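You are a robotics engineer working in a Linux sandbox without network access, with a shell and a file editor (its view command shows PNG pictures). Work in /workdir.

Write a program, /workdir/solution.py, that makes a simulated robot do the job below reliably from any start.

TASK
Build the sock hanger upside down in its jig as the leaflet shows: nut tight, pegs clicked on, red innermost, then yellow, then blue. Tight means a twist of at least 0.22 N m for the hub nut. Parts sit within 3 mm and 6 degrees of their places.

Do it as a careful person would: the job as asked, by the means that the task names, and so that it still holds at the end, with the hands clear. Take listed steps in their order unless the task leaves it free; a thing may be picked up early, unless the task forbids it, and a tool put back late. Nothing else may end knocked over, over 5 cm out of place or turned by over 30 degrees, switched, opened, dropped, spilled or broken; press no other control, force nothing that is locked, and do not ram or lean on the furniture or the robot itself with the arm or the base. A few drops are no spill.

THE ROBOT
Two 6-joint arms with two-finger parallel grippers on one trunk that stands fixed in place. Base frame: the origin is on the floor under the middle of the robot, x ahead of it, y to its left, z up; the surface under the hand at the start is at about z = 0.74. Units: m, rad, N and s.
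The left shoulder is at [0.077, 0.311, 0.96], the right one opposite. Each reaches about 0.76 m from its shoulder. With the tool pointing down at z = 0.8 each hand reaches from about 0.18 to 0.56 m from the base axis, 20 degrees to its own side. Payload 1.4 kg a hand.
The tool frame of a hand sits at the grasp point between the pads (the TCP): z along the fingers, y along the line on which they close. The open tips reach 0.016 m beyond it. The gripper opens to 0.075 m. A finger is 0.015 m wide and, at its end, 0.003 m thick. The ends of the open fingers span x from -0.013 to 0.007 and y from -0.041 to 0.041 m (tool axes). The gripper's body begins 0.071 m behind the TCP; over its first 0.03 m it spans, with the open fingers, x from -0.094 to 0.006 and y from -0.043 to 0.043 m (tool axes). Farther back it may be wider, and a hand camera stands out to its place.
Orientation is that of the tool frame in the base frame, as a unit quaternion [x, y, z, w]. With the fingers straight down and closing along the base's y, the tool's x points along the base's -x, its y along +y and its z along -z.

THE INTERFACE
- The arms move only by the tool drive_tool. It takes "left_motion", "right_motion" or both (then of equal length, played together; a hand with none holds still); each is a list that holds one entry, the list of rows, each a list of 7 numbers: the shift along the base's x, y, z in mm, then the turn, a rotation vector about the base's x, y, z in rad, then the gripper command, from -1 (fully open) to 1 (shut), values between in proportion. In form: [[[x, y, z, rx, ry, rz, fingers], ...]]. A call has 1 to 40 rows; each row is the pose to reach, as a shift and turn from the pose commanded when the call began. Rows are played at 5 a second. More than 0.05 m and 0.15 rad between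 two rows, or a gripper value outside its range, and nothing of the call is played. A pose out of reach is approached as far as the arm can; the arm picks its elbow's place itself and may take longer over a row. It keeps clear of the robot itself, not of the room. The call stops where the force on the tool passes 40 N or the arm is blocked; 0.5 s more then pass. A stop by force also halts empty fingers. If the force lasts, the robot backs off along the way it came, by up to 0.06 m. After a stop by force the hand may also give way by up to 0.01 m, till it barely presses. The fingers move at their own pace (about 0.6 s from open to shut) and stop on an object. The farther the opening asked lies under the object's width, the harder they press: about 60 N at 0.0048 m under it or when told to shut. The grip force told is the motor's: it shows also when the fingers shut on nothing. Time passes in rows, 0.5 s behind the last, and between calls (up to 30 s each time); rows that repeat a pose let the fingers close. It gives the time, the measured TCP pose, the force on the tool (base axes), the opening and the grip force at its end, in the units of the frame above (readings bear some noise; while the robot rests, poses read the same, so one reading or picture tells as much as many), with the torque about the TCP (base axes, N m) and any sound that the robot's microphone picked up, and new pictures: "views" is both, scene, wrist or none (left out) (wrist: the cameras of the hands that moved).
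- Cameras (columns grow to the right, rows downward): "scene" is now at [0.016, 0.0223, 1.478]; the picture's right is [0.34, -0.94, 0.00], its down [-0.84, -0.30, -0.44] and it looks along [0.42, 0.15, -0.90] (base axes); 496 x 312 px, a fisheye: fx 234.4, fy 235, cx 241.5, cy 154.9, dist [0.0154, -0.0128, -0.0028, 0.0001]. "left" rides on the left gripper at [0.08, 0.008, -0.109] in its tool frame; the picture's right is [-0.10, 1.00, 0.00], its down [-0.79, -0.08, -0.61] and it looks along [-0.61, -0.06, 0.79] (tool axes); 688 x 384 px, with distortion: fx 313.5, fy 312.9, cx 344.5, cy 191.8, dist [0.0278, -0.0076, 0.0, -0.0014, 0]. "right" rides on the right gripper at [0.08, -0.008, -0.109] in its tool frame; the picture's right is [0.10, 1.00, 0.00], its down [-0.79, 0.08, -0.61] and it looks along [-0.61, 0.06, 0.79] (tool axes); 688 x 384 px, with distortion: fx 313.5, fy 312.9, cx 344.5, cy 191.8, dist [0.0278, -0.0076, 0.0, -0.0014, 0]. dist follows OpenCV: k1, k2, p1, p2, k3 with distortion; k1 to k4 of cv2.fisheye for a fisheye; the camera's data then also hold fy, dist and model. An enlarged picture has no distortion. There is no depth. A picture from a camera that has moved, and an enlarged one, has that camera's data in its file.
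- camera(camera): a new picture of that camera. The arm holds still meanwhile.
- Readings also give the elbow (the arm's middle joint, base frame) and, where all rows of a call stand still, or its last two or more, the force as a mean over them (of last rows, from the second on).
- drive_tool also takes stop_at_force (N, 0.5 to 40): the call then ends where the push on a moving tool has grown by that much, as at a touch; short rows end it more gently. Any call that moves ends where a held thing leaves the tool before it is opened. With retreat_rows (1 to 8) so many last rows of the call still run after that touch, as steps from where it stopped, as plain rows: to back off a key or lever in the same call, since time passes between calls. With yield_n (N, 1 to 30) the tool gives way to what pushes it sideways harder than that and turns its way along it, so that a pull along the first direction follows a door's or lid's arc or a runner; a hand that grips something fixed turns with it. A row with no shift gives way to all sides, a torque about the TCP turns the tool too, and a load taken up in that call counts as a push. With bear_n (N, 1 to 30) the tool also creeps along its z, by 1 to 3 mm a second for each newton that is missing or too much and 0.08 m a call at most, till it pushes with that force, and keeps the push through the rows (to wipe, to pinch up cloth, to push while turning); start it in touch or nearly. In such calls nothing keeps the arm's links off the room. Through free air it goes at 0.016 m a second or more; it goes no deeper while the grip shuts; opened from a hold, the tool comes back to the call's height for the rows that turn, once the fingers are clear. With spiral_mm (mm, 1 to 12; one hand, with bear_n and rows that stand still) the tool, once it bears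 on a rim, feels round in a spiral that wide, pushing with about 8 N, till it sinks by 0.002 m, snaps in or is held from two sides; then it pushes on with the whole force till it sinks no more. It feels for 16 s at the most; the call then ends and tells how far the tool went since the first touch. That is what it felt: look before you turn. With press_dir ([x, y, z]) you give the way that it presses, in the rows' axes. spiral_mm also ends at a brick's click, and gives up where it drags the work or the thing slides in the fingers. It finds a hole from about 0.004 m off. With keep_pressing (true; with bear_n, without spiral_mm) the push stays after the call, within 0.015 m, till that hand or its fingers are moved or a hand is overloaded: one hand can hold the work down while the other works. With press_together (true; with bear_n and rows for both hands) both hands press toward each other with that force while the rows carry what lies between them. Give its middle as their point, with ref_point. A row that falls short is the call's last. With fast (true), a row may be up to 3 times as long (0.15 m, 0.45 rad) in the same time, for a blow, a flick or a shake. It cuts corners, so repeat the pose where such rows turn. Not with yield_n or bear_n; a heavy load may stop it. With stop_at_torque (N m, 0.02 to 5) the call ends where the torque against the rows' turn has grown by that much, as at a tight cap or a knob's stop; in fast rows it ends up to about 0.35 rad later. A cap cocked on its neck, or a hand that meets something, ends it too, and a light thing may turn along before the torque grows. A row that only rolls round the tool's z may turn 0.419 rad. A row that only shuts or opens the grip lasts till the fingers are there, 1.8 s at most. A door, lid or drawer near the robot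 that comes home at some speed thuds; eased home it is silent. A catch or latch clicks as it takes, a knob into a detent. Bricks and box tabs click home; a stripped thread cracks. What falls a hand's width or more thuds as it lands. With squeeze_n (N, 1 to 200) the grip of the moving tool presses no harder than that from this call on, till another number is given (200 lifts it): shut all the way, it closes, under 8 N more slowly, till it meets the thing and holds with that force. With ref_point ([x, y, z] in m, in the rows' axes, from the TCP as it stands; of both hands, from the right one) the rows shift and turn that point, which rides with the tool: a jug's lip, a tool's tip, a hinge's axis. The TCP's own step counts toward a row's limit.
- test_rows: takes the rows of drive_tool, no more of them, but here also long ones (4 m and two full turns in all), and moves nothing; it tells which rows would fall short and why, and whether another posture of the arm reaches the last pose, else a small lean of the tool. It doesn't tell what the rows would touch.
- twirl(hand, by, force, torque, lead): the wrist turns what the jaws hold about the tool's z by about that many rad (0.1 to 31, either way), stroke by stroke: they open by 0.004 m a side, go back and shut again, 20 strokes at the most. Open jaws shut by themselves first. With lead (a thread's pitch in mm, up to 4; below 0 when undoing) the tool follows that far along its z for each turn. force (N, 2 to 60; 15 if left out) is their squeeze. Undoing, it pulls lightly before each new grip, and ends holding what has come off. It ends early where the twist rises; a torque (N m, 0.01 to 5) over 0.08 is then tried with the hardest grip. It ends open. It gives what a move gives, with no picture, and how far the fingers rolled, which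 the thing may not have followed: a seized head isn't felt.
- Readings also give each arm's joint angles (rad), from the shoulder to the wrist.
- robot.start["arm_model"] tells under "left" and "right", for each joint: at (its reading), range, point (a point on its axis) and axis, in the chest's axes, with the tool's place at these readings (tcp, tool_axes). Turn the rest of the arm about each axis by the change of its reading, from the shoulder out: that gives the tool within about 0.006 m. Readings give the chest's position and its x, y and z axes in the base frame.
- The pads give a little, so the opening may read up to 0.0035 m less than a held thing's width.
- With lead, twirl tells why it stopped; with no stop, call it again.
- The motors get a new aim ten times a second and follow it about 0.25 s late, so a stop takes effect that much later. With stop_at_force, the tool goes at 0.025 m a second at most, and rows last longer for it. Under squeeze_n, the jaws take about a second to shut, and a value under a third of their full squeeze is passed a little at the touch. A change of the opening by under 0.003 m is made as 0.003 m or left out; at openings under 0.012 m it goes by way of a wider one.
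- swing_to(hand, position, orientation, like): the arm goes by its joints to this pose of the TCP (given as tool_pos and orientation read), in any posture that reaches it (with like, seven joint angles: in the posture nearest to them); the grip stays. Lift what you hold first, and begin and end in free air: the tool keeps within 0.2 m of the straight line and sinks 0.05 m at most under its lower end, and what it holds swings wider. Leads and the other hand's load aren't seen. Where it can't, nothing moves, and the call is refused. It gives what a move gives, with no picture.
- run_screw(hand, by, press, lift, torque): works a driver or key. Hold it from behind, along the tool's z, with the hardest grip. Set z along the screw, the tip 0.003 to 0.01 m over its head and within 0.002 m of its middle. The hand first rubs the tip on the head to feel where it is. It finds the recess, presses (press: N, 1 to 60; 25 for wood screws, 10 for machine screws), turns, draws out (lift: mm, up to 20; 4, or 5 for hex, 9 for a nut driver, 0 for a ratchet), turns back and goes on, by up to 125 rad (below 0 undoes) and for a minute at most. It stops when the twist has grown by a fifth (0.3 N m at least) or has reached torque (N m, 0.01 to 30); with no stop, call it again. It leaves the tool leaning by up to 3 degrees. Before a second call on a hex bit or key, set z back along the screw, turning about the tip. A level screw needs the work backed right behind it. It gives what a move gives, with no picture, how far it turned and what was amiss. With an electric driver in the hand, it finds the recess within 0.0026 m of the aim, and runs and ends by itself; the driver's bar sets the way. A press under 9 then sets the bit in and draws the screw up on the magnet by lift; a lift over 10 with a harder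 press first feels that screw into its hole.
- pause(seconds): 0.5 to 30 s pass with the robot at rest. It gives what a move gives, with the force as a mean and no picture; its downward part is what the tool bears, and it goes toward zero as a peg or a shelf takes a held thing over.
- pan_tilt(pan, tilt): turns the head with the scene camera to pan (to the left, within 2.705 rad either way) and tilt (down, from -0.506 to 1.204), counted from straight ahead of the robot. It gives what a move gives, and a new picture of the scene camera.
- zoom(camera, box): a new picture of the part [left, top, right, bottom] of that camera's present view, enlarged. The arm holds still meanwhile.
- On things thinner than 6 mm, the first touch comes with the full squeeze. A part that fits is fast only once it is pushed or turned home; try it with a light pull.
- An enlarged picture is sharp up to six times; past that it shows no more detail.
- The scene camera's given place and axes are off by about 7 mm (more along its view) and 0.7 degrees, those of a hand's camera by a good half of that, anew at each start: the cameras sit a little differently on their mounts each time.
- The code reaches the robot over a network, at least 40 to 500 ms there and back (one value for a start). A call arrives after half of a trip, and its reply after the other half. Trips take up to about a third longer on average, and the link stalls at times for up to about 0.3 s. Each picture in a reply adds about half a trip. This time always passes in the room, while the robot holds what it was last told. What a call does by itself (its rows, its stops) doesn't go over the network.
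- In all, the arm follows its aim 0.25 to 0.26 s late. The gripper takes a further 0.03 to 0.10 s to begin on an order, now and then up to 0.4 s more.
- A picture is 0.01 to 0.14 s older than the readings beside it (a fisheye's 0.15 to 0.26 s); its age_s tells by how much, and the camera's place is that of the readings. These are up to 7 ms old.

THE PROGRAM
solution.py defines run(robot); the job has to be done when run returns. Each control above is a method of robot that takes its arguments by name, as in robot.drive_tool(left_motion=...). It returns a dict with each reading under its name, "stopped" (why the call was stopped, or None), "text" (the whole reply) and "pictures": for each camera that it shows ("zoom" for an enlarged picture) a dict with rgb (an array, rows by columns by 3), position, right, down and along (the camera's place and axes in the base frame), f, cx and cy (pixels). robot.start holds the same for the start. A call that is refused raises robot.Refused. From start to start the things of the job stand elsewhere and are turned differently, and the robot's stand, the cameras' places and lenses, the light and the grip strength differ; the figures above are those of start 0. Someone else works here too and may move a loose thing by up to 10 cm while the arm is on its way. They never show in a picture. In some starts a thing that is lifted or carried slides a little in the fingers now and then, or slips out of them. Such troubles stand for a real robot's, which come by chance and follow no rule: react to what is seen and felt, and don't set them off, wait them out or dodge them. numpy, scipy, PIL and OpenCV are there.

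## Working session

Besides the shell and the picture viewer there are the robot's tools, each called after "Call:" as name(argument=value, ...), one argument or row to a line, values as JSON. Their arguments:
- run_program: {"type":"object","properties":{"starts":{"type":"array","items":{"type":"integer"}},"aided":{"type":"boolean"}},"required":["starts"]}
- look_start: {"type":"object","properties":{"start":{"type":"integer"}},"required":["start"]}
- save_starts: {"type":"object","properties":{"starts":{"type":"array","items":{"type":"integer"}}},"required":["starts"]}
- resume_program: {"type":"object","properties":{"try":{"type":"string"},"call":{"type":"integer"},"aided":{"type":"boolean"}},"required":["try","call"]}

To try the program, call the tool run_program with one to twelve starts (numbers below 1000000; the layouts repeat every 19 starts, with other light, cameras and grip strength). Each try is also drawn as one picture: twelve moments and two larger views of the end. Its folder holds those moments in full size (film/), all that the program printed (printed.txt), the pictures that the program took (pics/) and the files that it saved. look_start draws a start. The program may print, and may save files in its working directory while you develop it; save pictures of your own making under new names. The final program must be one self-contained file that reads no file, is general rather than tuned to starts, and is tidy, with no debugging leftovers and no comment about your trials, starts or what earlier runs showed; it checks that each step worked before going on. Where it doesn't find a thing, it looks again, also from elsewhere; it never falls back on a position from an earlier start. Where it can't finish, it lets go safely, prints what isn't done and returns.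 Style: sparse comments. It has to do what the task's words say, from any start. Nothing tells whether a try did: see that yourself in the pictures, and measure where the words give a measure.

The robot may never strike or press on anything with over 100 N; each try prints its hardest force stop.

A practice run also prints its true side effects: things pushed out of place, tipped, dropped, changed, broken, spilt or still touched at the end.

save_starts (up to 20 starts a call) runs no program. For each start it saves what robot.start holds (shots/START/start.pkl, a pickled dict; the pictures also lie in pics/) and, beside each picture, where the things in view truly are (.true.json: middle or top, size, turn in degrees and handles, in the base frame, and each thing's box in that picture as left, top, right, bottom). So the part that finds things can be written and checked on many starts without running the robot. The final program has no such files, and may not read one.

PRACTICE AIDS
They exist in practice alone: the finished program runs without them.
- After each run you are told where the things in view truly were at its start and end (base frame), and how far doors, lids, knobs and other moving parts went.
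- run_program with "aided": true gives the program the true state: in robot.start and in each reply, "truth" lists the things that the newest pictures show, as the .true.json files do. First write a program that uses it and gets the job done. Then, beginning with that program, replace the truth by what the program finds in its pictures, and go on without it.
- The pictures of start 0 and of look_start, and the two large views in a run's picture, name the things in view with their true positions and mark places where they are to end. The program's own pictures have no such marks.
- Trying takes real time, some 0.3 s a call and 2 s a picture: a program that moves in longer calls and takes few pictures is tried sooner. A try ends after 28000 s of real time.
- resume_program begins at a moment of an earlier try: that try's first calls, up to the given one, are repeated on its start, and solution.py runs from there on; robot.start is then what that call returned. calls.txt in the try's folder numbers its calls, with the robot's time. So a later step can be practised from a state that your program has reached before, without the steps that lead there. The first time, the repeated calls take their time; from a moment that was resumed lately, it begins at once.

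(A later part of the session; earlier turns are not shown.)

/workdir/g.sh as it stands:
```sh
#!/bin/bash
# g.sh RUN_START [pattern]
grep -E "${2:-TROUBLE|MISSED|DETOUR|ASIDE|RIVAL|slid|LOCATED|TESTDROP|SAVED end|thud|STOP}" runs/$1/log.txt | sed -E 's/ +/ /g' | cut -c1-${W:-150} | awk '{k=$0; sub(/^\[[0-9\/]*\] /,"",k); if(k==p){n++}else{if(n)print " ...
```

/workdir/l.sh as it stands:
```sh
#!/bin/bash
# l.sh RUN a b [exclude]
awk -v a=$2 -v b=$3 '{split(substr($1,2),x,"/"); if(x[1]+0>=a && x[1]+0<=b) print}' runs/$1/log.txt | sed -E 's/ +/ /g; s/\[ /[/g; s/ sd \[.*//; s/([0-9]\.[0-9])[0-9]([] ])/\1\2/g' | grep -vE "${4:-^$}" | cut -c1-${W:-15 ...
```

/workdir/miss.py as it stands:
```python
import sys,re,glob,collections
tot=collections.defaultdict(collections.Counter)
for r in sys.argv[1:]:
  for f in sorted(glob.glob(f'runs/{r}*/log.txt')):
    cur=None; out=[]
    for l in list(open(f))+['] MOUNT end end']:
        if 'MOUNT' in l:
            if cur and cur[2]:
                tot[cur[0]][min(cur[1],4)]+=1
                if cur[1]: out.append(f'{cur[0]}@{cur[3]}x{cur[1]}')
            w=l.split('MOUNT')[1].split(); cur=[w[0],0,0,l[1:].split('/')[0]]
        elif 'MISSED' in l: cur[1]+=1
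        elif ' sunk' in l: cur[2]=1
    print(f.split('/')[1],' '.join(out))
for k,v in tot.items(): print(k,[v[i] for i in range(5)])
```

Call:
run_program(
  starts=[40,41,43,44,45,46,47,48,49,50,53,56],
)

```text
start 40: the program ran to its end; ended at 3396 s after 1981 calls; force stops 0; side effects: none; picture: runs/031_start40/film.png
truly, at the start (base frame, m): hanger hook middle [0.21, 0.095, 0.751], turned -6.0 degrees; hanger hub middle [0.269, -0.081, 0.747], turned -6.0 degrees; hanger arm middle [0.452, 0.271, 0.75], turned -1.0 degrees; hanger arm middle [0.214, -0.301, 0.75], turned -80.0 degrees; hanger arm middle [0.307, 0.376, 0.75], turned -164.0 degrees; hanger arm middle [0.416, -0.609, 0.75], turned 97.0 degrees; hub nut middle [0.364, -0.234, 0.75], turned 120.0 degrees; hanger peg middle [0.442, 0.122, 0.791], turned -32.0 degrees; hanger peg middle [0.502, -0.303, 0.791], turned 3.0 degrees; hanger peg middle [0.455, -0.261, 0.791], turned 3.0 degrees; hanger peg middle [0.396, 0.047, 0.791], turned -32.0 degrees; hanger peg middle [0.46, -0.349, 0.791], turned 3.0 degrees; hanger peg middle [0.381, 0.109, 0.791], turned -32.0 degrees; hanger peg middle [0.505, -0.347, 0.791], turned 3.0 degrees; hanger peg middle [0.358, 0.071, 0.791], turned -32.0 degrees; hanger peg middle [0.5, -0.259, 0.791], turned 3.0 degrees
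truly, at the end (base frame, m): hanger hook middle [0.375, -0.067, 0.81], turned 134.0 degrees; hanger hub middle [0.376, -0.067, 0.838], turned 45.0 degrees; hanger arm middle [0.441, -0.005, 0.845], turned 43.0 degrees; hanger arm middle [0.439, -0.131, 0.845], turned -45.0 degrees; hanger arm middle [0.31, -0.007, 0.845], turned 139.0 degrees; hanger arm middle [0.316, -0.134, 0.845], turned -131.0 degrees; hub nut middle [0.375, -0.067, 0.857], turned -175.0 degrees; hanger peg middle [0.442, 0.122, 0.791], turned -32.0 degrees; hanger peg middle [0.501, -0.303, 0.791], turned 3.0 degrees; hanger peg middle [0.454, -0.261, 0.791], turned 3.0 degrees; hanger peg middle [0.396, 0.047, 0.791], turned -32.0 degrees; hanger peg middle [0.459, -0.349, 0.791], turned 3.0 degrees; hanger peg middle [0.381, 0.109, 0.791], turned -32.0 degrees; hanger peg middle [0.347, -0.258, 0.747], turned 170.0 degrees; hanger peg middle [0.358, 0.071, 0.791], turned -32.0 degrees; hanger peg middle [0.499, -0.259, 0.791], turned 3.0 degrees
Stopped because debug time cap. Not fitted: 4 x red peg, 4 x yellow peg, 4 x blue peg.
While clearing the hands: the right arm was stopped on its way.

start 41: the program ran to its end; ended at 1394 s after 670 calls; force stops 0; side effects: none; picture: runs/031_start41/film.png
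truly, at the start (base frame, m): hanger hook middle [0.348, 0.203, 0.751], turned -9.0 degrees; hanger hub middle [0.336, -0.239, 0.747], turned 38.0 degrees; hanger arm middle [0.49, 0.363, 0.75], turned -22.0 degrees; hanger arm middle [0.385, -0.346, 0.75], turned -7.0 degrees; hanger arm middle [0.558, 0.481, 0.75], turned 158.0 degrees; hanger arm middle [0.508, -0.436, 0.75], turned -11.0 degrees; hub nut middle [0.452, -0.116, 0.75], turned -149.0 degrees; hanger peg middle [0.525, 0.262, 0.791], turned 2.0 degrees; hanger peg middle [0.507, -0.253, 0.791], turned -6.0 degrees; hanger peg middle [0.467, -0.204, 0.791], turned -6.0 degrees; hanger peg middle [0.529, 0.174, 0.791], turned 2.0 degrees; hanger peg middle [0.457, -0.292, 0.791], turned -6.0 degrees; hanger peg middle [0.482, 0.216, 0.791], turned 2.0 degrees; hanger peg middle [0.502, -0.297, 0.791], turned -6.0 degrees; hanger peg middle [0.484, 0.172, 0.791], turned 2.0 degrees; hanger peg middle [0.512, -0.209, 0.791], turned -6.0 degrees
truly, at the end (base frame, m): hanger hub middle [0.46, 0.018, 0.83], turned -51.0 degrees; hanger arm middle [0.393, -0.042, 0.837], turned -137.0 degrees; hanger arm middle [0.528, 0.076, 0.837], turned 41.0 degrees; hanger arm middle [0.401, 0.085, 0.837], turned 132.0 degrees; hanger arm middle [0.52, -0.049, 0.837], turned -48.0 degrees; hub nut middle [0.46, 0.018, 0.849], turned -144.0 degrees; hanger peg middle [0.408, -0.029, 0.876], turned 43.0 degrees; hanger peg middle [0.537, -0.068, 0.876], turned -48.0 degrees; hanger peg middle [0.567, -0.101, 0.876], turned -48.0 degrees; hanger peg middle [0.513, 0.063, 0.876], turned 42.0 degrees; hanger peg middle [0.375, -0.059, 0.876], turned 43.0 degrees; hanger peg middle [0.354, 0.138, 0.876], turned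 132.0 degrees; hanger peg middle [0.506, -0.035, 0.876], turned -48.0 degrees; hanger peg middle [0.547, 0.093, 0.876], turned 41.0 degrees; hanger peg middle [0.342, -0.09, 0.876], turned 42.0 degrees; hanger peg middle [0.414, 0.07, 0.876], turned -49.0 degrees
The sock hanger is built.

start 43: the program ran to its end; ended at 2242 s after 1175 calls; force stops 2, the hardest at 40 N; side effects: none; picture: runs/031_start43/film.png
truly, at the start (base frame, m): hanger hook middle [0.251, 0.053, 0.751], turned -23.0 degrees; hanger hub middle [0.242, -0.15, 0.747], turned 69.0 degrees; hanger arm middle [0.38, 0.242, 0.75], turned -10.0 degrees; hanger arm middle [0.321, -0.391, 0.75], turned 102.0 degrees; hanger arm middle [0.411, 0.325, 0.75], turned 29.0 degrees; hanger arm middle [0.536, -0.56, 0.75], turned 13.0 degrees; hub nut middle [0.348, -0.564, 0.75], turned -25.0 degrees; hanger peg middle [0.412, 0.162, 0.791], turned 8.0 degrees; hanger peg middle [0.486, -0.408, 0.791], turned 3.0 degrees; hanger peg middle [0.439, -0.367, 0.791], turned 3.0 degrees; hanger peg middle [0.424, 0.075, 0.791], turned 8.0 degrees; hanger peg middle [0.444, -0.455, 0.791], turned 3.0 degrees; hanger peg middle [0.374, 0.112, 0.791], turned 8.0 degrees; hanger peg middle [0.489, -0.452, 0.791], turned 3.0 degrees; hanger peg middle [0.38, 0.069, 0.791], turned 8.0 degrees; hanger peg middle [0.484, -0.364, 0.791], turned 3.0 degrees
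truly, at the end (base frame, m): hanger hook middle [0.402, -0.125, 0.807], turned 136.0 degrees; hanger hub middle [0.403, -0.123, 0.835], turned 139.0 degrees; hanger arm middle [0.337, -0.062, 0.839], turned 136.0 degrees; hanger arm middle [0.345, -0.191, 0.844], turned -130.0 degrees; hanger arm middle [0.473, -0.178, 0.844], turned -37.0 degrees; hanger arm middle [0.458, -0.052, 0.839], turned 53.0 degrees; hub nut middle [0.403, -0.123, 0.853], turned 127.0 degrees; hanger peg middle [0.232, -0.113, 0.777], turned -3.0 degrees; hanger peg middle [0.485, -0.408, 0.791], turned 3.0 degrees; hanger peg middle [0.438, -0.367, 0.791], turned 3.0 degrees; hanger peg middle [0.458, -0.165, 0.882], turned -38.0 degrees; hanger peg middle [0.443, -0.454, 0.791], turned 3.0 degrees; hanger peg middle [0.373, 0.112, 0.791], turned 8.0 degrees; hanger peg middle [0.352, -0.074, 0.878], turned 136.0 degrees; hanger peg middle [0.379, 0.069, 0.791], turned 8.0 degrees; hanger peg middle [0.483, -0.364, 0.791], turned 3.0 degrees
Stopped because debug time cap. Not fitted: 1 x red peg, 4 x yellow peg, 4 x blue peg.

start 44: the program ran to its end; ended at 2603 s after 1232 calls; force stops 1, the hardest at 40 N; side effects: none; picture: runs/031_start44/film.png
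truly, at the start (base frame, m): hanger hook middle [0.236, 0.1, 0.751], turned -2.0 degrees; hanger hub middle [0.301, -0.483, 0.747], turned -110.0 degrees; hanger arm middle [0.302, 0.331, 0.75], turned 157.0 degrees; hanger arm middle [0.48, -0.435, 0.75], turned -33.0 degrees; hanger arm middle [0.512, 0.329, 0.75], turned -167.0 degrees; hanger arm middle [0.278, -0.286, 0.75], turned 42.0 degrees; hub nut middle [0.25, -0.018, 0.75], turned 84.0 degrees; hanger peg middle [0.46, 0.242, 0.791], turned 0.0 degrees; hanger peg middle [0.453, -0.248, 0.791], turned 29.0 degrees; hanger peg middle [0.392, -0.232, 0.791], turned 29.0 degrees; hanger peg middle [0.461, 0.154, 0.791], turned 0.0 degrees; hanger peg middle [0.436, -0.308, 0.791], turned 29.0 degrees; hanger peg middle [0.415, 0.197, 0.791], turned 0.0 degrees; hanger peg middle [0.475, -0.286, 0.791], turned 29.0 degrees; hanger peg middle [0.416, 0.153, 0.791], turned 0.0 degrees; hanger peg middle [0.432, -0.21, 0.791], turned 29.0 degrees
truly, at the end (base frame, m): hanger hook middle [0.363, 0.36, 0.784], turned -124.0 degrees; hanger hub middle [0.36, 0.375, 0.807], turned 154.0 degrees; hanger arm middle [0.309, 0.311, 0.844], turned -127.0 degrees; hanger arm middle [0.284, 0.414, 0.781], turned 154.0 degrees; hanger arm middle [0.436, 0.345, 0.844], turned -23.0 degrees; hanger arm middle [0.405, 0.448, 0.781], turned 57.0 degrees; hub nut middle [0.357, 0.383, 0.823], turned -72.0 degrees; hanger peg middle [0.316, 0.347, 0.87], turned -128.0 degrees; hanger peg middle [0.453, -0.248, 0.791], turned 29.0 degrees; hanger peg middle [0.392, -0.232, 0.791], turned 29.0 degrees; hanger peg middle [0.296, 0.425, 0.821], turned 153.0 degrees; hanger peg middle [0.436, -0.308, 0.791], turned 29.0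 degrees; hanger peg middle [0.323, 0.278, 0.747], turned -170.0 degrees; hanger peg middle [0.44, 0.3, 0.758], turned 95.0 degrees; hanger peg middle [0.448, 0.21, 0.761], turned 178.0 degrees; hanger peg middle [0.432, -0.21, 0.791], turned 29.0 degrees
Stopped because debug time cap. Not fitted: 2 x red peg, 4 x yellow peg, 4 x blue peg.

start 45: the program ran to its end; ended at 1450 s after 656 calls; force stops 0; side effects: none; picture: runs/031_start45/film.png
truly, at the start (base frame, m): hanger hook middle [0.274, 0.083, 0.751], turned 33.0 degrees; hanger hub middle [0.26, -0.266, 0.747], turned -18.0 degrees; hanger arm middle [0.352, 0.279, 0.75], turned 166.0 degrees; hanger arm middle [0.487, -0.6, 0.75], turned -130.0 degrees; hanger arm middle [0.329, 0.352, 0.75], turned -165.0 degrees; hanger arm middle [0.506, -0.457, 0.75], turned -28.0 degrees; hub nut middle [0.284, -0.497, 0.75], turned 13.0 degrees; hanger peg middle [0.444, 0.175, 0.791], turned 13.0 degrees; hanger peg middle [0.5, -0.325, 0.791], turned -22.0 degrees; hanger peg middle [0.475, -0.267, 0.791], turned -22.0 degrees; hanger peg middle [0.464, 0.089, 0.791], turned 13.0 degrees; hanger peg middle [0.442, -0.349, 0.791], turned -22.0 degrees; hanger peg middle [0.41, 0.122, 0.791], turned 13.0 degrees; hanger peg middle [0.483, -0.366, 0.791], turned -22.0 degrees; hanger peg middle [0.42, 0.079, 0.791], turned 13.0 degrees; hanger peg middle [0.517, -0.284, 0.791], turned -22.0 degrees
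truly, at the end (base frame, m): hanger hook middle [0.404, -0.088, 0.803], turned 137.0 degrees; hanger hub middle [0.404, -0.088, 0.83], turned 47.0 degrees; hanger arm middle [0.337, -0.029, 0.837], turned 139.0 degrees; hanger arm middle [0.471, -0.148, 0.837], turned -41.0 degrees; hanger arm middle [0.345, -0.155, 0.837], turned -131.0 degrees; hanger arm middle [0.463, -0.021, 0.837], turned 48.0 degrees; hub nut middle [0.404, -0.088, 0.849], turned 165.0 degrees; hanger peg middle [0.45, -0.035, 0.876], turned 49.0 degrees; hanger peg middle [0.49, -0.164, 0.876], turned -41.0 degrees; hanger peg middle [0.524, -0.193, 0.876], turned -41.0 degrees; hanger peg middle [0.358, -0.14, 0.876], turned 49.0 degrees; hanger peg middle [0.328, -0.175, 0.876], turned -131.0 degrees; hanger peg middle [0.51, 0.032, 0.876], turned 49.0 degrees; hanger peg middle [0.456, -0.135, 0.876], turned -41.0 degrees; hanger peg middle [0.318, -0.012, 0.876], turned -41.0 degrees; hanger peg middle [0.299, -0.209, 0.876], turned -131.0 degrees
The sock hanger is built.

start 46: the program ran to its end; ended at 1687 s after 769 calls; force stops 0; side effects: none; picture: runs/031_start46/film.png
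truly, at the start (base frame, m): hanger hook middle [0.325, 0.286, 0.751], turned 6.0 degrees; hanger hub middle [0.359, -0.351, 0.747], turned 110.0 degrees; hanger arm middle [0.477, 0.187, 0.75], turned -4.0 degrees; hanger arm middle [0.602, -0.261, 0.75], turned -79.0 degrees; hanger arm middle [0.46, 0.509, 0.75], turned 126.0 degrees; hanger arm middle [0.336, -0.217, 0.75], turned 76.0 degrees; hub nut middle [0.503, -0.047, 0.75], turned 127.0 degrees; hanger peg middle [0.451, 0.357, 0.791], turned 24.0 degrees; hanger peg middle [0.532, -0.211, 0.791], turned 2.0 degrees; hanger peg middle [0.485, -0.169, 0.791], turned 2.0 degrees; hanger peg middle [0.487, 0.277, 0.791], turned 24.0 degrees; hanger peg middle [0.489, -0.257, 0.791], turned 2.0 degrees; hanger peg middle [0.428, 0.299, 0.791], turned 24.0 degrees; hanger peg middle [0.534, -0.255, 0.791], turned 2.0 degrees; hanger peg middle [0.446, 0.259, 0.791], turned 24.0 degrees; hanger peg middle [0.53, -0.167, 0.791], turned 2.0 degrees
truly, at the end (base frame, m): hanger hub middle [0.474, 0.043, 0.83], turned 50.0 degrees; hanger arm middle [0.543, -0.014, 0.837], turned -39.0 degrees; hanger arm middle [0.532, 0.112, 0.837], turned 50.0 degrees; hanger arm middle [0.405, 0.101, 0.837], turned 140.0 degrees; hanger arm middle [0.417, -0.025, 0.837], turned -130.0 degrees; hub nut middle [0.474, 0.043, 0.849], turned 149.0 degrees; hanger peg middle [0.42, 0.088, 0.876], turned -39.0 degrees; hanger peg middle [0.563, -0.03, 0.876], turned -40.0 degrees; hanger peg middle [0.597, -0.059, 0.876], turned -40.0 degrees; hanger peg middle [0.52, 0.097, 0.876], turned 50.0 degrees; hanger peg middle [0.401, -0.045, 0.876], turned 51.0 degrees; hanger peg middle [0.578, 0.167, 0.876], turned 50.0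 degrees; hanger peg middle [0.429, -0.01, 0.876], turned 51.0 degrees; hanger peg middle [0.386, 0.117, 0.876], turned -39.0 degrees; hanger peg middle [0.372, -0.079, 0.876], turned 51.0 degrees; hanger peg middle [0.528, -0.002, 0.876], turned -40.0 degrees
The sock hanger is built.

start 47: the program ran to its end; ended at 1710 s after 745 calls; force stops 0; side effects: none; picture: runs/031_start47/film.png
truly, at the start (base frame, m): hanger hook middle [0.327, 0.173, 0.751], turned -30.0 degrees; hanger hub middle [0.305, -0.076, 0.747], turned 145.0 degrees; hanger arm middle [0.299, 0.4, 0.75], turned -85.0 degrees; hanger arm middle [0.37, -0.533, 0.75], turned 103.0 degrees; hanger arm middle [0.373, 0.484, 0.75], turned -95.0 degrees; hanger arm middle [0.332, -0.286, 0.75], turned 86.0 degrees; hub nut middle [0.656, -0.26, 0.75], turned -18.0 degrees; hanger peg middle [0.504, 0.325, 0.791], turned -13.0 degrees; hanger peg middle [0.488, -0.162, 0.791], turned 12.0 degrees; hanger peg middle [0.435, -0.128, 0.791], turned 12.0 degrees; hanger peg middle [0.484, 0.239, 0.791], turned -13.0 degrees; hanger peg middle [0.453, -0.214, 0.791], turned 12.0 degrees; hanger peg middle [0.45, 0.292, 0.791], turned -13.0 degrees; hanger peg middle [0.497, -0.205, 0.791], turned 12.0 degrees; hanger peg middle [0.44, 0.249, 0.791], turned -13.0 degrees; hanger peg middle [0.479, -0.119, 0.791], turned 12.0 degrees
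truly, at the end (base frame, m): hanger hub middle [0.475, 0.007, 0.83], turned -48.0 degrees; hanger arm middle [0.539, 0.069, 0.837], turned 45.0 degrees; hanger arm middle [0.41, -0.055, 0.837], turned -136.0 degrees; hanger arm middle [0.414, 0.073, 0.837], turned 134.0 degrees; hanger arm middle [0.537, -0.058, 0.837], turned -46.0 degrees; hub nut middle [0.475, 0.007, 0.849], turned 68.0 degrees; hanger peg middle [0.525, 0.055, 0.876], turned -135.0 degrees; hanger peg middle [0.555, -0.076, 0.876], turned -46.0 degrees; hanger peg middle [0.359, -0.103, 0.876], turned -137.0 degrees; hanger peg middle [0.424, -0.041, 0.876], turned -136.0 degrees; hanger peg middle [0.391, -0.072, 0.876], turned -137.0 degrees; hanger peg middle [0.365, 0.124, 0.876], turned 134.0 degrees; hanger peg middle [0.428, 0.058, 0.876], turned 133.0 degrees; hanger peg middle [0.396, 0.091, 0.876], turned -46.0 degrees; hanger peg middle [0.586, -0.108, 0.876], turned -46.0 degrees; hanger peg middle [0.523, -0.043, 0.876], turned -46.0 degrees
The sock hanger is built.

start 48: the program ran to its end; ended at 1317 s after 611 calls; force stops 0; side effects: none; picture: runs/031_start48/film.png
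truly, at the start (base frame, m): hanger hook middle [0.313, 0.23, 0.751], turned -9.0 degrees; hanger hub middle [0.286, -0.154, 0.747], turned 71.0 degrees; hanger arm middle [0.295, 0.461, 0.75], turned -109.0 degrees; hanger arm middle [0.481, -0.406, 0.75], turned -28.0 degrees; hanger arm middle [0.472, 0.456, 0.75], turned 52.0 degrees; hub nut middle [0.299, -0.251, 0.75], turned -23.0 degrees; hanger peg middle [0.437, 0.28, 0.791], turned 13.0 degrees; hanger peg middle [0.43, -0.255, 0.791], turned -10.0 degrees; hanger peg middle [0.393, -0.204, 0.791], turned -10.0 degrees; hanger peg middle [0.457, 0.194, 0.791], turned 13.0 degrees; hanger peg middle [0.378, -0.29, 0.791], turned -10.0 degrees; hanger peg middle [0.404, 0.226, 0.791], turned 13.0 degrees; hanger peg middle [0.423, -0.298, 0.791], turned -10.0 degrees; hanger peg middle [0.414, 0.184, 0.791], turned 13.0 degrees; hanger peg middle [0.438, -0.211, 0.791], turned -10.0 degrees; hanger peg middle [0.386, -0.247, 0.791], turned -10.0 degrees
truly, at the end (base frame, m): hanger hook middle [0.357, -0.022, 0.803], turned -53.0 degrees; hanger hub middle [0.357, -0.021, 0.83], turned -143.0 degrees; hanger arm middle [0.301, 0.049, 0.837], turned 129.0 degrees; hanger arm middle [0.428, 0.034, 0.837], turned 38.0 degrees; hanger arm middle [0.287, -0.078, 0.837], turned -140.0 degrees; hanger arm middle [0.413, -0.092, 0.837], turned -51.0 degrees; hub nut middle [0.356, -0.022, 0.849], turned 15.0 degrees; hanger peg middle [0.314, 0.033, 0.876], turned -51.0 degrees; hanger peg middle [0.267, -0.094, 0.876], turned -141.0 degrees; hanger peg middle [0.457, -0.146, 0.876], turned -51.0 degrees; hanger peg middle [0.412, 0.021, 0.876], turned 39.0 degrees; hanger peg middle [0.429, -0.111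, 0.876], turned -51.0 degrees; hanger peg middle [0.483, 0.078, 0.876], turned 38.0 degrees; hanger peg middle [0.302, -0.065, 0.876], turned -140.0 degrees; hanger peg middle [0.285, 0.068, 0.876], turned 129.0 degrees; hanger peg middle [0.232, -0.123, 0.876], turned 40.0 degrees
The sock hanger is built.

start 49: the program ran to its end; ended at 1321 s after 596 calls; force stops 0; side effects: none; picture: runs/031_start49/film.png
truly, at the start (base frame, m): hanger hook middle [0.272, 0.231, 0.751], turned -15.0 degrees; hanger hub middle [0.268, -0.206, 0.747], turned 33.0 degrees; hanger arm middle [0.381, 0.5, 0.75], turned -154.0 degrees; hanger arm middle [0.499, -0.308, 0.75], turned 71.0 degrees; hanger arm middle [0.472, 0.264, 0.75], turned 163.0 degrees; hanger arm middle [0.558, -0.466, 0.75], turned 71.0 degrees; hub nut middle [0.277, 0.006, 0.75], turned 48.0 degrees; hanger peg middle [0.466, 0.152, 0.791], turned -43.0 degrees; hanger peg middle [0.398, -0.31, 0.791], turned -20.0 degrees; hanger peg middle [0.37, -0.254, 0.791], turned -20.0 degrees; hanger peg middle [0.406, 0.088, 0.791], turned -43.0 degrees; hanger peg middle [0.341, -0.337, 0.791], turned -20.0 degrees; hanger peg middle [0.403, 0.151, 0.791], turned -43.0 degrees; hanger peg middle [0.383, -0.352, 0.791], turned -20.0 degrees; hanger peg middle [0.373, 0.118, 0.791], turned -43.0 degrees; hanger peg middle [0.413, -0.269, 0.791], turned -20.0 degrees
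truly, at the end (base frame, m): hanger hook middle [0.406, -0.02, 0.803], turned 128.0 degrees; hanger hub middle [0.407, -0.02, 0.83], turned -52.0 degrees; hanger arm middle [0.476, 0.037, 0.837], turned 40.0 degrees; hanger arm middle [0.465, -0.089, 0.837], turned -49.0 degrees; hanger arm middle [0.349, 0.048, 0.837], turned 131.0 degrees; hanger arm middle [0.338, -0.078, 0.837], turned -139.0 degrees; hub nut middle [0.406, -0.02, 0.849], turned 145.0 degrees; hanger peg middle [0.461, 0.024, 0.876], turned -140.0 degrees; hanger peg middle [0.482, -0.108, 0.876], turned -50.0 degrees; hanger peg middle [0.511, -0.142, 0.876], turned -50.0 degrees; hanger peg middle [0.362, 0.033, 0.876], turned 131.0 degrees; hanger peg middle [0.319, -0.094, 0.876], turned 40.0 degrees; hanger peg middle [0.303, 0.101, 0.876], turned 131.0 degrees; hanger peg middle [0.353, -0.065, 0.876], turned 40.0 degrees; hanger peg middle [0.495, 0.053, 0.876], turned -140.0 degrees; hanger peg middle [0.285, -0.124, 0.876], turned -140.0 degrees
The sock hanger is built.

start 50: the program ran to its end; ended at 1586 s after 776 calls; force stops 0; side effects: none; picture: runs/031_start50/film.png
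truly, at the start (base frame, m): hanger hook middle [0.221, 0.147, 0.751], turned -3.0 degrees; hanger hub middle [0.477, -0.189, 0.747], turned 50.0 degrees; hanger arm middle [0.303, 0.384, 0.75], turned -32.0 degrees; hanger arm middle [0.466, -0.405, 0.75], turned -1.0 degrees; hanger arm middle [0.543, 0.182, 0.75], turned -92.0 degrees; hanger arm middle [0.493, -0.496, 0.75], turned -173.0 degrees; hub nut middle [0.369, -0.159, 0.75], turned 94.0 degrees; hanger peg middle [0.395, 0.254, 0.791], turned -11.0 degrees; hanger peg middle [0.385, -0.3, 0.791], turned 8.0 degrees; hanger peg middle [0.334, -0.263, 0.791], turned 8.0 degrees; hanger peg middle [0.378, 0.167, 0.791], turned -11.0 degrees; hanger peg middle [0.346, -0.35, 0.791], turned 8.0 degrees; hanger peg middle [0.342, 0.219, 0.791], turned -11.0 degrees; hanger peg middle [0.391, -0.344, 0.791], turned 8.0 degrees; hanger peg middle [0.334, 0.176, 0.791], turned -11.0 degrees; hanger peg middle [0.379, -0.257, 0.791], turned 8.0 degrees
truly, at the end (base frame, m): hanger hook middle [0.385, -0.013, 0.803], turned 136.0 degrees; hanger hub middle [0.385, -0.014, 0.83], turned 136.0 degrees; hanger arm middle [0.446, 0.052, 0.837], turned 48.0 degrees; hanger arm middle [0.319, 0.047, 0.837], turned 138.0 degrees; hanger arm middle [0.451, -0.074, 0.837], turned -42.0 degrees; hanger arm middle [0.324, -0.079, 0.837], turned -133.0 degrees; hub nut middle [0.385, -0.014, 0.849], turned 175.0 degrees; hanger peg middle [0.334, 0.034, 0.876], turned -42.0 degrees; hanger peg middle [0.469, -0.091, 0.876], turned 138.0 degrees; hanger peg middle [0.276, -0.131, 0.876], turned -133.0 degrees; hanger peg middle [0.433, 0.037, 0.876], turned -132.0 degrees; hanger peg middle [0.307, -0.098, 0.876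], turned 47.0 degrees; hanger peg middle [0.493, 0.104, 0.876], turned 48.0 degrees; hanger peg middle [0.437, -0.061, 0.876], turned 138.0 degrees; hanger peg middle [0.301, 0.064, 0.876], turned -42.0 degrees; hanger peg middle [0.503, -0.122, 0.877], turned 138.0 degrees
The sock hanger is built.

start 53: the program ran to its end; ended at 2152 s after 911 calls; force stops 1, the hardest at 40 N; side effects: none; picture: runs/031_start53/film.png
truly, at the start (base frame, m): hanger hook middle [0.42, 0.104, 0.751], turned 21.0 degrees; hanger hub middle [0.547, -0.227, 0.747], turned 79.0 degrees; hanger arm middle [0.495, 0.244, 0.75], turned 5.0 degrees; hanger arm middle [0.468, -0.485, 0.75], turned -179.0 degrees; hanger arm middle [0.454, 0.383, 0.75], turned -6.0 degrees; hanger arm middle [0.335, -0.498, 0.75], turned 104.0 degrees; hub nut middle [0.371, -0.324, 0.75], turned 75.0 degrees; hanger peg middle [0.631, 0.173, 0.791], turned -10.0 degrees; hanger peg middle [0.539, -0.367, 0.791], turned 3.0 degrees; hanger peg middle [0.492, -0.325, 0.791], turned 3.0 degrees; hanger peg middle [0.616, 0.086, 0.791], turned -10.0 degrees; hanger peg middle [0.497, -0.413, 0.791], turned 3.0 degrees; hanger peg middle [0.58, 0.137, 0.791], turned -10.0 degrees; hanger peg middle [0.542, -0.411, 0.791], turned 3.0 degrees; hanger peg middle [0.572, 0.094, 0.791], turned -10.0 degrees; hanger peg middle [0.537, -0.323, 0.791], turned 3.0 degrees
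truly, at the end (base frame, m): hanger hub middle [0.509, -0.112, 0.83], turned 44.0 degrees; hanger arm middle [0.573, -0.175, 0.837], turned -44.0 degrees; hanger arm middle [0.445, -0.05, 0.837], turned 136.0 degrees; hanger arm middle [0.572, -0.048, 0.837], turned 46.0 degrees; hanger arm middle [0.446, -0.176, 0.837], turned -134.0 degrees; hub nut middle [0.509, -0.113, 0.849], turned -173.0 degrees; hanger peg middle [0.459, -0.063, 0.876], turned -44.0 degrees; hanger peg middle [0.591, -0.192, 0.876], turned 135.0 degrees; hanger peg middle [0.623, -0.224, 0.876], turned -44.0 degrees; hanger peg middle [0.558, -0.161, 0.876], turned -44.0 degrees; hanger peg middle [0.429, -0.194, 0.876], turned 46.0 degrees; hanger peg middle [0.394, -0.002, 0.876], turned -44.0 degrees; hanger peg middle [0.558, -0.062, 0.876], turned 46.0 degrees; hanger peg middle [0.59, -0.03, 0.876], turned -134.0 degrees; hanger peg middle [0.397, -0.226, 0.876], turned 46.0 degrees; hanger peg middle [0.46, -0.162, 0.876], turned 46.0 degrees
The sock hanger is built.

start 56: the program ran to its end; ended at 1505 s after 710 calls; force stops 0; side effects: none; picture: runs/031_start56/film.png
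truly, at the start (base frame, m): hanger hook middle [0.308, 0.202, 0.751], turned 18.0 degrees; hanger arm middle [0.296, 0.299, 0.75], turned -178.0 degrees; hanger arm middle [0.54, 0.29, 0.75], turned -3.0 degrees; hanger arm middle [0.332, -0.368, 0.75], turned 159.0 degrees; hub nut middle [0.495, -0.394, 0.75], turned 145.0 degrees; hanger peg middle [0.499, 0.202, 0.791], turned -39.0 degrees; hanger peg middle [0.388, -0.24, 0.791], turned -14.0 degrees; hanger peg middle [0.355, -0.187, 0.791], turned -14.0 degrees; hanger peg middle [0.444, 0.134, 0.791], turned -39.0 degrees; hanger peg middle [0.333, -0.272, 0.791], turned -14.0 degrees; hanger peg middle [0.437, 0.196, 0.791], turned -39.0 degrees; hanger peg middle [0.377, -0.283, 0.791], turned -14.0 degrees; hanger peg middle [0.409, 0.162, 0.791], turned -39.0 degrees; hanger peg middle [0.398, -0.198, 0.791], turned -14.0 degrees; hanger peg middle [0.344, -0.229, 0.791], turned -14.0 degrees; hanger peg middle [0.465, 0.23, 0.791], turned -39.0 degrees
truly, at the end (base frame, m): hanger hook middle [0.385, -0.065, 0.803], turned 126.0 degrees; hanger hub middle [0.385, -0.065, 0.83], turned -54.0 degrees; hanger arm middle [0.329, 0.006, 0.837], turned 129.0 degrees; hanger arm middle [0.44, -0.135, 0.837], turned -52.0 degrees; hanger arm middle [0.456, -0.011, 0.837], turned 38.0 degrees; hanger arm middle [0.315, -0.121, 0.837], turned -141.0 degrees; hub nut middle [0.385, -0.065, 0.849], turned -11.0 degrees; hanger peg middle [0.441, -0.023, 0.876], turned -142.0 degrees; hanger peg middle [0.295, -0.137, 0.876], turned -141.0 degrees; hanger peg middle [0.261, -0.165, 0.876], turned 39.0 degrees; hanger peg middle [0.342, -0.01, 0.876], turned 129.0 degrees; hanger peg middle [0.455,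 -0.155, 0.876], turned -52.0 degrees; hanger peg middle [0.512, 0.032, 0.876], turned -142.0 degrees; hanger peg middle [0.428, -0.12, 0.876], turned -52.0 degrees; hanger peg middle [0.476, 0.005, 0.876], turned -142.0 degrees; hanger peg middle [0.484, -0.19, 0.876], turned -52.0 degrees
The sock hanger is built.
```

```bash
cd /workdir && python3 miss.py 031; for s in 40 43 44; do echo == $s; ./g.sh 031_start$s "MOUNT|TROUBLE|ASIDE|DETOUR|PLACED|STOP|LOCATED" | sed -E 's/costs.*//; s/TRUE.*//' | cut -c1-110 | awk '/MOUNT nut/{f=1} f' | head -16; done
```

```text
031_start40 
031_start41 arm@172x1
031_start43 red@457x12 red@974x12 red@1140x1
031_start44 arm@118x12 red@576x12
031_start45 arm@107x2
031_start46 red@455x1 blue@661x1
031_start47 arm@100x1 arm@178x1 nut@268x2
031_start48 
031_start49 
031_start50 red@377x2 red@455x10
031_start53 red@560x1 yellow@667x1
031_start56 
hook [12, 0, 0, 0, 0]
hub [12, 0, 0, 0, 0]
arm [44, 3, 1, 0, 1]
nut [13, 0, 1, 0, 0]
red [39, 3, 1, 0, 4]
yellow [35, 1, 0, 0, 0]
blue [35, 1, 0, 0, 0]
== 40
[239/68] MOUNT nut right from [ 354.21 -245.41] to [365.64 -77.43] 
[344/83] STOP stopped in row 5 (right hand): the torque grew by the amount asked; the commanded pose is now th
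   x1
[361/87] STOP stopped in row 3 (right hand): the torque grew by the amount asked; the commanded pose is now th
   x5
[413/99] STOP stopped in row 9 (right hand): the torque grew by the amount asked; the commanded pose is now th
[421/101] STOP stopped in row 3 (right hand): the torque grew by the amount asked; the commanded pose is now t
[428/103] TROUBLE Trouble the nut does not get tight
[428/103] MOUNT nut right from [365.17 -76.37] to [364.98 -75.92] 
[436/105] STOP stopped in row 3 (right hand): the torque grew by the amount asked; the commanded pose is now t
   x21
[623/149] TROUBLE Trouble the nut does not get tight
[623/149] MOUNT nut right from [365.31 -76.78] to [364.98 -75.92] 
[632/151] STOP stopped in row 3 (right hand): the torque grew by the amount asked; the commanded pose is now t
   x21
[822/195] TROUBLE Trouble the nut does not get tight
== 43
[254/71] MOUNT nut right from [ 352.36 -567.92] to [ 405.9 -129.7] 
[364/88] STOP stopped in row 6 (right hand): the torque grew by the amount asked; the commanded pose is now th
[395/92] PLACED nut [-0.14 -0.9 1.24 0.05 0.07 1.07] 0.74 454 
[395/92] MOUNT red peg right from [426.73 72.21] to [ 455.78 -177.85] 
[417/97] MOUNT red peg right from [ 492.57 -455.13] to [355.56 -80.09] 
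[437/102] MOUNT red peg right from [ 447.33 -414.97] to [ 356.98 -179.42] 
[457/107] MOUNT red peg left from [413.77 159.53] to [454.74 -79.21] 
[475/112] STOP stopped in row 7 (left hand): the force on the tool passed its limit at 40 N (the readings are 
[948/164] TROUBLE Trouble the red peg would not go on
[948/164] ASIDE red peg 0.6356242964257213 [[0. 0. 1. ]
[950/164] STOP stopped in row 12 (left hand): the force on the tool passed its limit at 40 N (the readings are
[951/164] TROUBLE Lost the left arm was stopped on its way
[951/164] ASIDE red peg 0.7433796022001706 [[0. 0. 1. ]
[974/170] LOCATED red peg 1.05 [427.89 279.1 777.53] up [ 0.01 -0. 1. ] rest True [1.05 1.05 1.05 1.05 1.05 1.
[974/170] MOUNT red peg left from [427.92 278.9 ] to [457.78 -79.72] 
[1123/200] STOP stopped in row 7 (left hand): the arm was blocked; the commanded pose is now the measured one 
== 44
[400/107] MOUNT nut left from [255.19 -22.45] to [403.4 -37.62] 
[512/122] STOP stopped in row 30 (left hand): the torque grew by the amount asked; the commanded pose is now t
[534/126] PLACED nut [-1.66 0.48 0.79 0.17 0.08 -0.17] 0.77 459 
[534/126] MOUNT red peg left from [465.58 149.44] to [453.94 11.75] 
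[559/131] MOUNT red peg left from [465.53 238.33] to [354.96 11.6 ] 
[576/136] MOUNT red peg right from [ 480.88 -290.91] to [454.06 -87.29] 
[593/141] STOP stopped in row 6 (right hand): the force on the tool passed its limit at 40 N (the readings are
[1117/201] TROUBLE Trouble the red peg would not go on
[1117/201] ASIDE red peg 1.094875387459054 [[0. 0. 1. ]
[1143/207] LOCATED red peg 0.34 [326.76 281.28 826.77] up [0.04 0.22 0.97] rest False [0.34 0.31 0.31 0.31 0.3
[1152/211] LOCATED blue peg 1.05 [526.27 269.48 747.08] up [-0.01 1. -0.02] rest True [1.05 1.05 0.71 0.69 0.6
[1160/215] LOCATED yellow peg -0.23 [466.13 294.58 803.81] up [-0.85 0.46 0.24] rest False [-0.23 -0.26 -0.26 
[1168/219] LOCATED yellow peg 0.04 [451.4 222.14 761.5 ] up [-0.99 -0.14 0.05] rest False [ 0.04 0. -0.03 -0.0
```

```bash
cd /workdir && sed -n 150,346p src/d_hand.py
```

```text
    def camera_spread(self):
        H = self.camera()[1]
        return H @ self.P @ H.T + spread(0.1, 0.1, 0.1, 0.02, 0.02, 0.02)

    def learn(self, seen, cov):
        """Takes over a camera pose that was fitted with camera_spread() as its prior."""
        prior = self.camera_spread()
        gain = self.P @ self.camera()[1].T @ np.linalg.inv(prior)
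        for _ in range(3):
            self.x += gain @ untwist(inv(self.camera()[0]) @ seen)
        self.P -= gain @ (prior - cov) @ gain.T
        self.P = (self.P + self.P.T) / 2

    def parts(self, opening=None):
        half = (self.opening if opening is None else opening) / 2
        return [(FINGERS[s], shift(y=s * half)) for s in (1, -1)] + [(PALM, np.eye(4))]

    def picture(self, around=None, zoom=1.0):
        """The whole view once the arm has settled, or an enlargement around a point of the camera's frame."""
        if around is None:
            for _ in range(3):
                picture = Picture(self.robot.camera(camera=self.side)['pictures'][self.side])
                reading = picture.told @ inv(self.told_lens)
                if np.linalg.norm(reading[:3, 3] - self.reading[:3, 3]) < 0.6 * MM:
                    break
                log('  CREPT', mmdeg(untwist(inv(self.reading) @ reading)))  # DEBUG
                self.arrive(reading, self.q)
            return picture
        size, f, c = self.optics
        half = size / 2 / zoom
        centre = np.clip(around[:2] / around[2] * f + c, half, size - half)
        corners = [int(v) for v in (*np.ceil(centre - half), *(centre + half))]
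        return Picture(self.robot.zoom(camera=self.side, box=corners)['pictures']['zoom'])

    # ------------------------------------------------------------ moving

    def play(self, aims, **options):
        """Plays joint aims as rows; returns why the robot stopped, or None."""
        steps, last, T0 = [], self.aim, self.chain.forward(self.aim)[0]
        for q in aims:
            q = np.clip(q, self.chain.low + 0.004, self.chain.high - 0.004)
            T = self.chain.forward(q)[0]
            n = 1 + int(max(np.linalg.norm(T[:3, 3] - T0[:3, 3]) / 0.044, np.linalg.norm(rotvec(T @ inv(T0))) / 0.135))
            steps += [last + (q - last) * (k + 1) / n for k in range(n)]
            last, T0 = q, T
        for k in range(0, len(steps), 40):
            T0 = self.chain.forward(self.aim)[0]
            poses = [self.chain.forward(q)[0] for q in steps[k:k + 40]]
            rows = [[*((T[:3, 3] - T0[:3, 3]) / MM).tolist(), *rotvec(T @ inv(T0)).tolist(), self.grip] for T in poses]
            reply = self.robot.drive_tool(**{self.side + '_motion': [rows]}, views='none', **options)
            self.read(reply)
            self.aim = steps[k:k + 40][-1]
            trace(self, steps[k:k + 40], options)  # DEBUG
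            if reply['stopped'] or SHORT in reply['text']:
                log('STOP', reply['stopped'], [l for l in reply['text'].split('\n') if 'reach' in l])  # DEBUG
                self.rest_here()
                self.check_load()
                return reply['stopped'] or SHORT
            self.check_load()
        return None

    def check_load(self):
        if self.held and self.opening < min(self.held.grasp.width / 3, 5 * MM):
            name, self.held = self.held.name, None
            raise Lost(f'the {name} slipped out of the fingers')

    def rest_here(self):
        """A stop of either arm leaves both with aims of their own; this gives one a known aim again."""
        self.aim = np.clip(self.q, self.chain.low + 0.01, self.chain.high - 0.01)
        T = self.chain.forward(self.aim)[0]
        try:
            self.read(self.robot.swing_to(hand=self.side, position=T[:3, 3].tolist(), like=np.insert(self.aim, 2, 0).tolist(),
                                          orientation=Rotation.from_matrix(T[:3, :3]).as_quat().tolist()))
        except self.robot.Refused:
            log('swing refused')  # DEBUG
            pass

    def leading(self, way):
        """What to add to an aim so that friction lets the joints arrive: they go the way given, or stay."""
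        return np.where(way > 0, self.lead[0], np.where(way < 0, self.lead[1], self.lead.mean(0)))

    def follow(self, path, pace=0.035, push=None, **options):
        """Goes along joint way points, pace metres to a row, slower at both ends; a push at the TCP lasts."""
        path = np.array([self.q] + list(path))
        length = np.r_[0, np.cumsum(np.linalg.norm(np.diff(path, axis=0) * JOINT_LEVERS, axis=1) + 1e-9)]
        n = max(2, int(np.ceil(length[-1] / pace)) + 2)
        speed = np.minimum(np.minimum(np.arange(n) + 1.5, np.arange(n)[::-1] + 1.0), 3)
        at = np.cumsum(speed) / speed.sum() * length[-1]
        qs = np.array([np.interp(at, length, column) for column in path.T]).T
        aims, way, anchor = [], np.zeros(6), self.q.copy()
        for q in qs:
            going = np.abs(q - anchor) > 0.003
            way[going], anchor[going] = np.sign(q - anchor)[going], q[going]
            aims.append(q + self.leading(way) + (0 if push is None else self.pressing(q, self.tool(q)[:3, 3], push)))
        if push is not None:
            return self.play(aims + aims[-1:], **options)
        stopped = self.play(aims + [aims[-1], qs[-1] + self.leading(0 * way)], **options)
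        if stopped == SHORT and np.linalg.norm((qs[-1] - self.q) * JOINT_LEVERS) < 0.012:
            return None
        if not stopped and length[-1] > 0.06:
            sure = np.abs(qs[-1] - qs[-3]) > 0.01
            for j in np.flatnonzero(sure):
                self.lead[int(way[j] < 0), j] += 0.25 * np.clip(qs[-1, j] - self.q[j], -0.008, 0.008)
        return stopped

    def line(self, *goals, step=0.01):
        """Joint way points of straight moves of the tool, or None."""
        q, path = self.q, []
        for start, goal in zip((self.tool(),) + goals, goals):
            change = untwist(inv(start) @ goal)
            n = 1 + int(max(np.linalg.norm(change[:3]) / step, np.linalg.norm(change[3:]) / 0.1))
            for k in range(n):
                q = self.solve(start @ twist(change * (k + 1) / n), q, slack=-0.02)
                if q is None:
                    return None
                path.append(q)
        return path

    def shifted(self, q, by):
        """A joint pose with the tool shifted by about so much; it may lean differently."""
        goal, weight = self.chain.forward(q)[0][:3, 3] + by, np.repeat([1, 0.02], 3)[:, None]
        for part in (0.5, 1, 1):
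            T, J = self.chain.jacobian(q)
            q = q + part * np.linalg.solve(J.T @ (J * weight) + 0.003 * np.eye(6), J[:3].T @ (goal - T[:3, 3]))
            q = np.clip(q, self.chain.low + 0.02, self.chain.high - 0.02)
        return q

    def align(self, point, goal, tolerance, tries=14):
        """Brings a frame that rides on the tool to the goal, moving the fewest joints that will do.

        The tolerances are mm along, and degrees about, the goal's axes."""
        scale = 1 / (np.array(tolerance) * np.repeat([MM, DEG], 3))
        scatter = np.array([1.2, 4, 4, 2, 1.5, 1.5]) * 1e-3
        extra = np.zeros((2, 6))
        for attempt in range(tries + 1):
            T = self.tool() @ point
            miss = -untwist(inv(goal) @ T) * scale
            if np.abs(miss).max() < 1 or attempt == tries:
                break
            J = self.chain.jacobian(self.q + self.bent(self.q), apply(inv(twist(self.x[self.BASE])), T[:3, 3]))[1]
            J = np.vstack([goal[:3, :3].T @ J[:3], goal[:3, :3].T @ J[3:]]) * scale[:, None]
            best = None
            for subset in SUBSETS[1:]:
                A = J[:, subset]
                change = np.linalg.solve(A.T @ A + 100 * np.eye(subset.sum()), A.T @ miss)
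                cost = ((miss - A @ change) ** 2).sum() + ((A * scatter[subset]) ** 2).sum() * 0.35
                if best is None or cost < best[0]:
                    best = cost, subset, change
            change = np.zeros(6)
            change[best[1]] = best[2]
            way, down = np.sign(change), (change < 0) * 1
            slack = np.abs(self.x[self.PLAY] * (self.side_of_play + way))
            aim = self.q + change + way * slack
            push = self.leading(way) + way * extra[down, range(6)]
            rest = self.leading(0 * way)
            settling = 3 if self.q[2] < 1 else 1
            if self.play([aim + rest + 0.8 * (push - rest), aim + push, aim + push] + [aim + rest] * settling):
                return False
            short = np.clip((aim - self.q) * way, -0.004, 0.004)
            stuck = best[1] & (np.abs(self.q - self.before) < 0.0006)
            extra[down, range(6)] += np.where(stuck, 0.12 * np.abs(push - rest), 0.5 * short)
            extra = np.minimum(extra, 0.012)
        self.nudges = attempt  # DEBUG
        return np.abs(miss).max() < 1.5

    def sinking(self, point):
        """The way that a point goes, for each metre that it sinks, when only the shoulder moves; and the shoulder's turn."""
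        way = self.chain.jacobian(self.q + self.bent(self.q), apply(inv(twist(self.x[self.BASE])), point))[1][:3, 1]
        return way / -way[2], 1 / -way[2]

    def pressing(self, q, point, force):
        """What to add to an aim so that the arm pushes with a force at a point."""
        J = self.chain.jacobian(q + self.bent(q), apply(inv(twist(self.x[self.BASE])), point))[1]
        return J[:3].T @ force / STIFFNESS

    def relax(self):
        self.play([self.q + self.leading(np.zeros(6))] * 2)

    def push(self, goal, point, force, rows=5, hold=2):
        """Goes straight to the goal while a push at a point grows to the force; the push lasts."""
        path = self.line(goal, step=0.004)
        if path is None:
            raise Trouble('a pose is out of reach')
        change = path[-1] - self.q
        lead = self.leading(np.where(np.abs(change) > 0.004, change, 0))
        first, load = self.aim - self.q, self.pressing(path[-1], point, force)
        qs = np.array([self.q] + path)
        aims = []
        for part in np.linspace(0, 1, max(rows, len(path)) + 1)[1:]:
            q = np.array([np.interp(part, np.linspace(0, 1, len(qs)), column) for column in qs.T])
            aims.append(q + lead + (first - lead) * (1 - part) ** 2 + load * part)
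        return self.play(aims + aims[-1:] * hold)

    def set_grip(self, opening, **options):
        self.grip = float(np.clip(1 - 2 * opening / FULL_OPEN, -1, 1))
        return self.play([self.aim] * 2, **options)
```

```bash
cd /workdir && ./l.sh 031_start40 262 375 "TEXT|held|CREPT|aim|look" | cut -c1-90;  ./l.sh 031_start43 330 395 "TEXT|held|CREPT|aim|look" | cut -c1-90
```

```text
[263/75] stroke 180 opening 0.0313 [-0.1 -2.9 -1.1 -0.4 0.1 0. ]
[268/77] nut z 7.3 
[271/77] stroke 180 opening 0.0313 [-0.1 -0.9 -3.2 -0.1 0.1 0. ]
[277/77] stroke 180 opening 0.0309 [-0.2 -0.0 -2.9 -0.0 0.4 0. ]
[283/77] stroke 180 opening 0.0303 [-0.2 -0.2 -3.0 -0.1 0.2 0. ]
[289/79] nut z 6.1 
[292/79] stroke 180 opening 0.0296 [0.1 1.5 -3.7 0.2 0.5 -0. ]
[298/79] stroke 180 opening 0.0292 [0.4 -0.4 -3.2 -0.0 -0.2 -0. ]
[304/79] stroke 180 opening 0.0296 [1.1 0.5 -3.5 0.1 0.2 -0. ]
[310/81] nut z 4.0 
[313/81] stroke 180 opening 0.0299 [0.7 1.2 -3.1 0.1 -0.0 0. ]
[319/81] stroke 180 opening 0.0303 [0.8 -0.7 -3.4 -0.2 0.0 0. ]
[325/81] stroke 180 opening 0.0303 [1.0 -0.7 -3.3 -0.1 -0.1 -0. ]
[330/83] nut z 2.5 
[333/83] stroke 180 opening 0.0306 [1.3 0.4 -3.6 0.0 -0.1 0. ]
[339/83] stroke 179 opening 0.0309 [0.7 -0.7 -3.4 -0.2 -0.0 -0. ]
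[344/83] STOP stopped in row 5 (right hand): the torque grew by the amount asked; the comm
[345/83] stroke 18 opening 0.0313 [0.7 0.1 -3.4 0.3 -0.0 0. ]
[350/85] nut z 1.6 
[352/85] STOP stopped in row 5 (right hand): the torque grew by the amount asked; the comm
[353/85] stroke 19 opening 0.0292 [0.5 0.8 -3.0 0.2 -0.2 0. ]
[359/87] nut z 1.4 
[361/87] STOP stopped in row 3 (right hand): the torque grew by the amount asked; the comm
[362/87] stroke 6 opening 0.0313 [0.6 1.4 -2.1 0.2 -0.3 0. ]
[367/89] nut z 1.8 
[369/89] STOP stopped in row 3 (right hand): the torque grew by the amount asked; the comm
[370/89] stroke 3 opening 0.0313 [-0.1 0.1 -2.1 0.2 -0.2 0. ]
[332/86] stroke 179 opening 0.0293 [0.6 2.1 -2.4 -0.0 -0.0 -0. ]
[338/86] stroke 179 opening 0.0297 [0.9 2.1 -2.6 0.1 0.1 -0. ]
[344/86] stroke 180 opening 0.0308 [0.9 1.4 -2.6 0.1 0. -0. ]
[350/88] nut z 1.4 
[353/88] stroke 179 opening 0.031 [1.4 2.5 -3.0 0.0 -0.0 0. ]
[359/88] stroke 180 opening 0.0312 [1.4 1.6 -2.9 -0.1 -0.0 -0. ]
[364/88] STOP stopped in row 6 (right hand): the torque grew by the amount asked; the comm
[365/88] stroke 22 opening 0.0315 [0.7 2.0 -3.2 0.4 -0.1 0. ]
[370/90] nut z 0.1 
[376/90] twist 0.0 [-0.01, 0.08, 0.1] 0.0288
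[377/90] twist 0.0 [0.01, 0.05, 0.1] 0.0288
[378/90] twist 0.1 [-0.02, 0.14, 0.1] 0.0288
[379/90] twist 0.1 [-0.03, 0.22, 0.2] 0.0288
[380/90] twist 0.1 [-0.07, 0.26, 0.2] 0.0288
[381/90] twist 0.2 [-0.06, 0.28, 0.2] 0.0288
[382/90] twist 0.1 [0.05, 0.06, 0.1] 0.0288
[383/90] twist 0.1 [0.04, 0.09, 0.2] 0.0288
[384/90] twist 0.1 [0.1, -0.03, 0.2] 0.0288
[385/90] twist 0.1 [0.1, 0.2, 0.3] 0.0288
[386/90] twist 0.2 [0.07, 0.14, 0.3] 0.0288
[387/90] twist 0.2 [0.07, 0.1, 0.3] 0.0288
[388/90] twist 0.3 [-0.03, 0.02, 0.3] 0.0288
[389/90] twist 0.3 [0.11, 0.27, 0.4] 0.0288
[390/90] twist 0.4 [0.17, 0.29, 0.5] 0.0288
[395/92] PLACED nut [-0.1 -0.9 1.2 0.0 0.0 1.0] 0.7 454 
[395/92] SAVED 395 call 395 sim 899.7 real 2001 cpu 114
[395/92] MOUNT red peg right from [426.7 72.2] to [455.7 -177.8] costs 0.6 0.1 at [-0. 3.0
```

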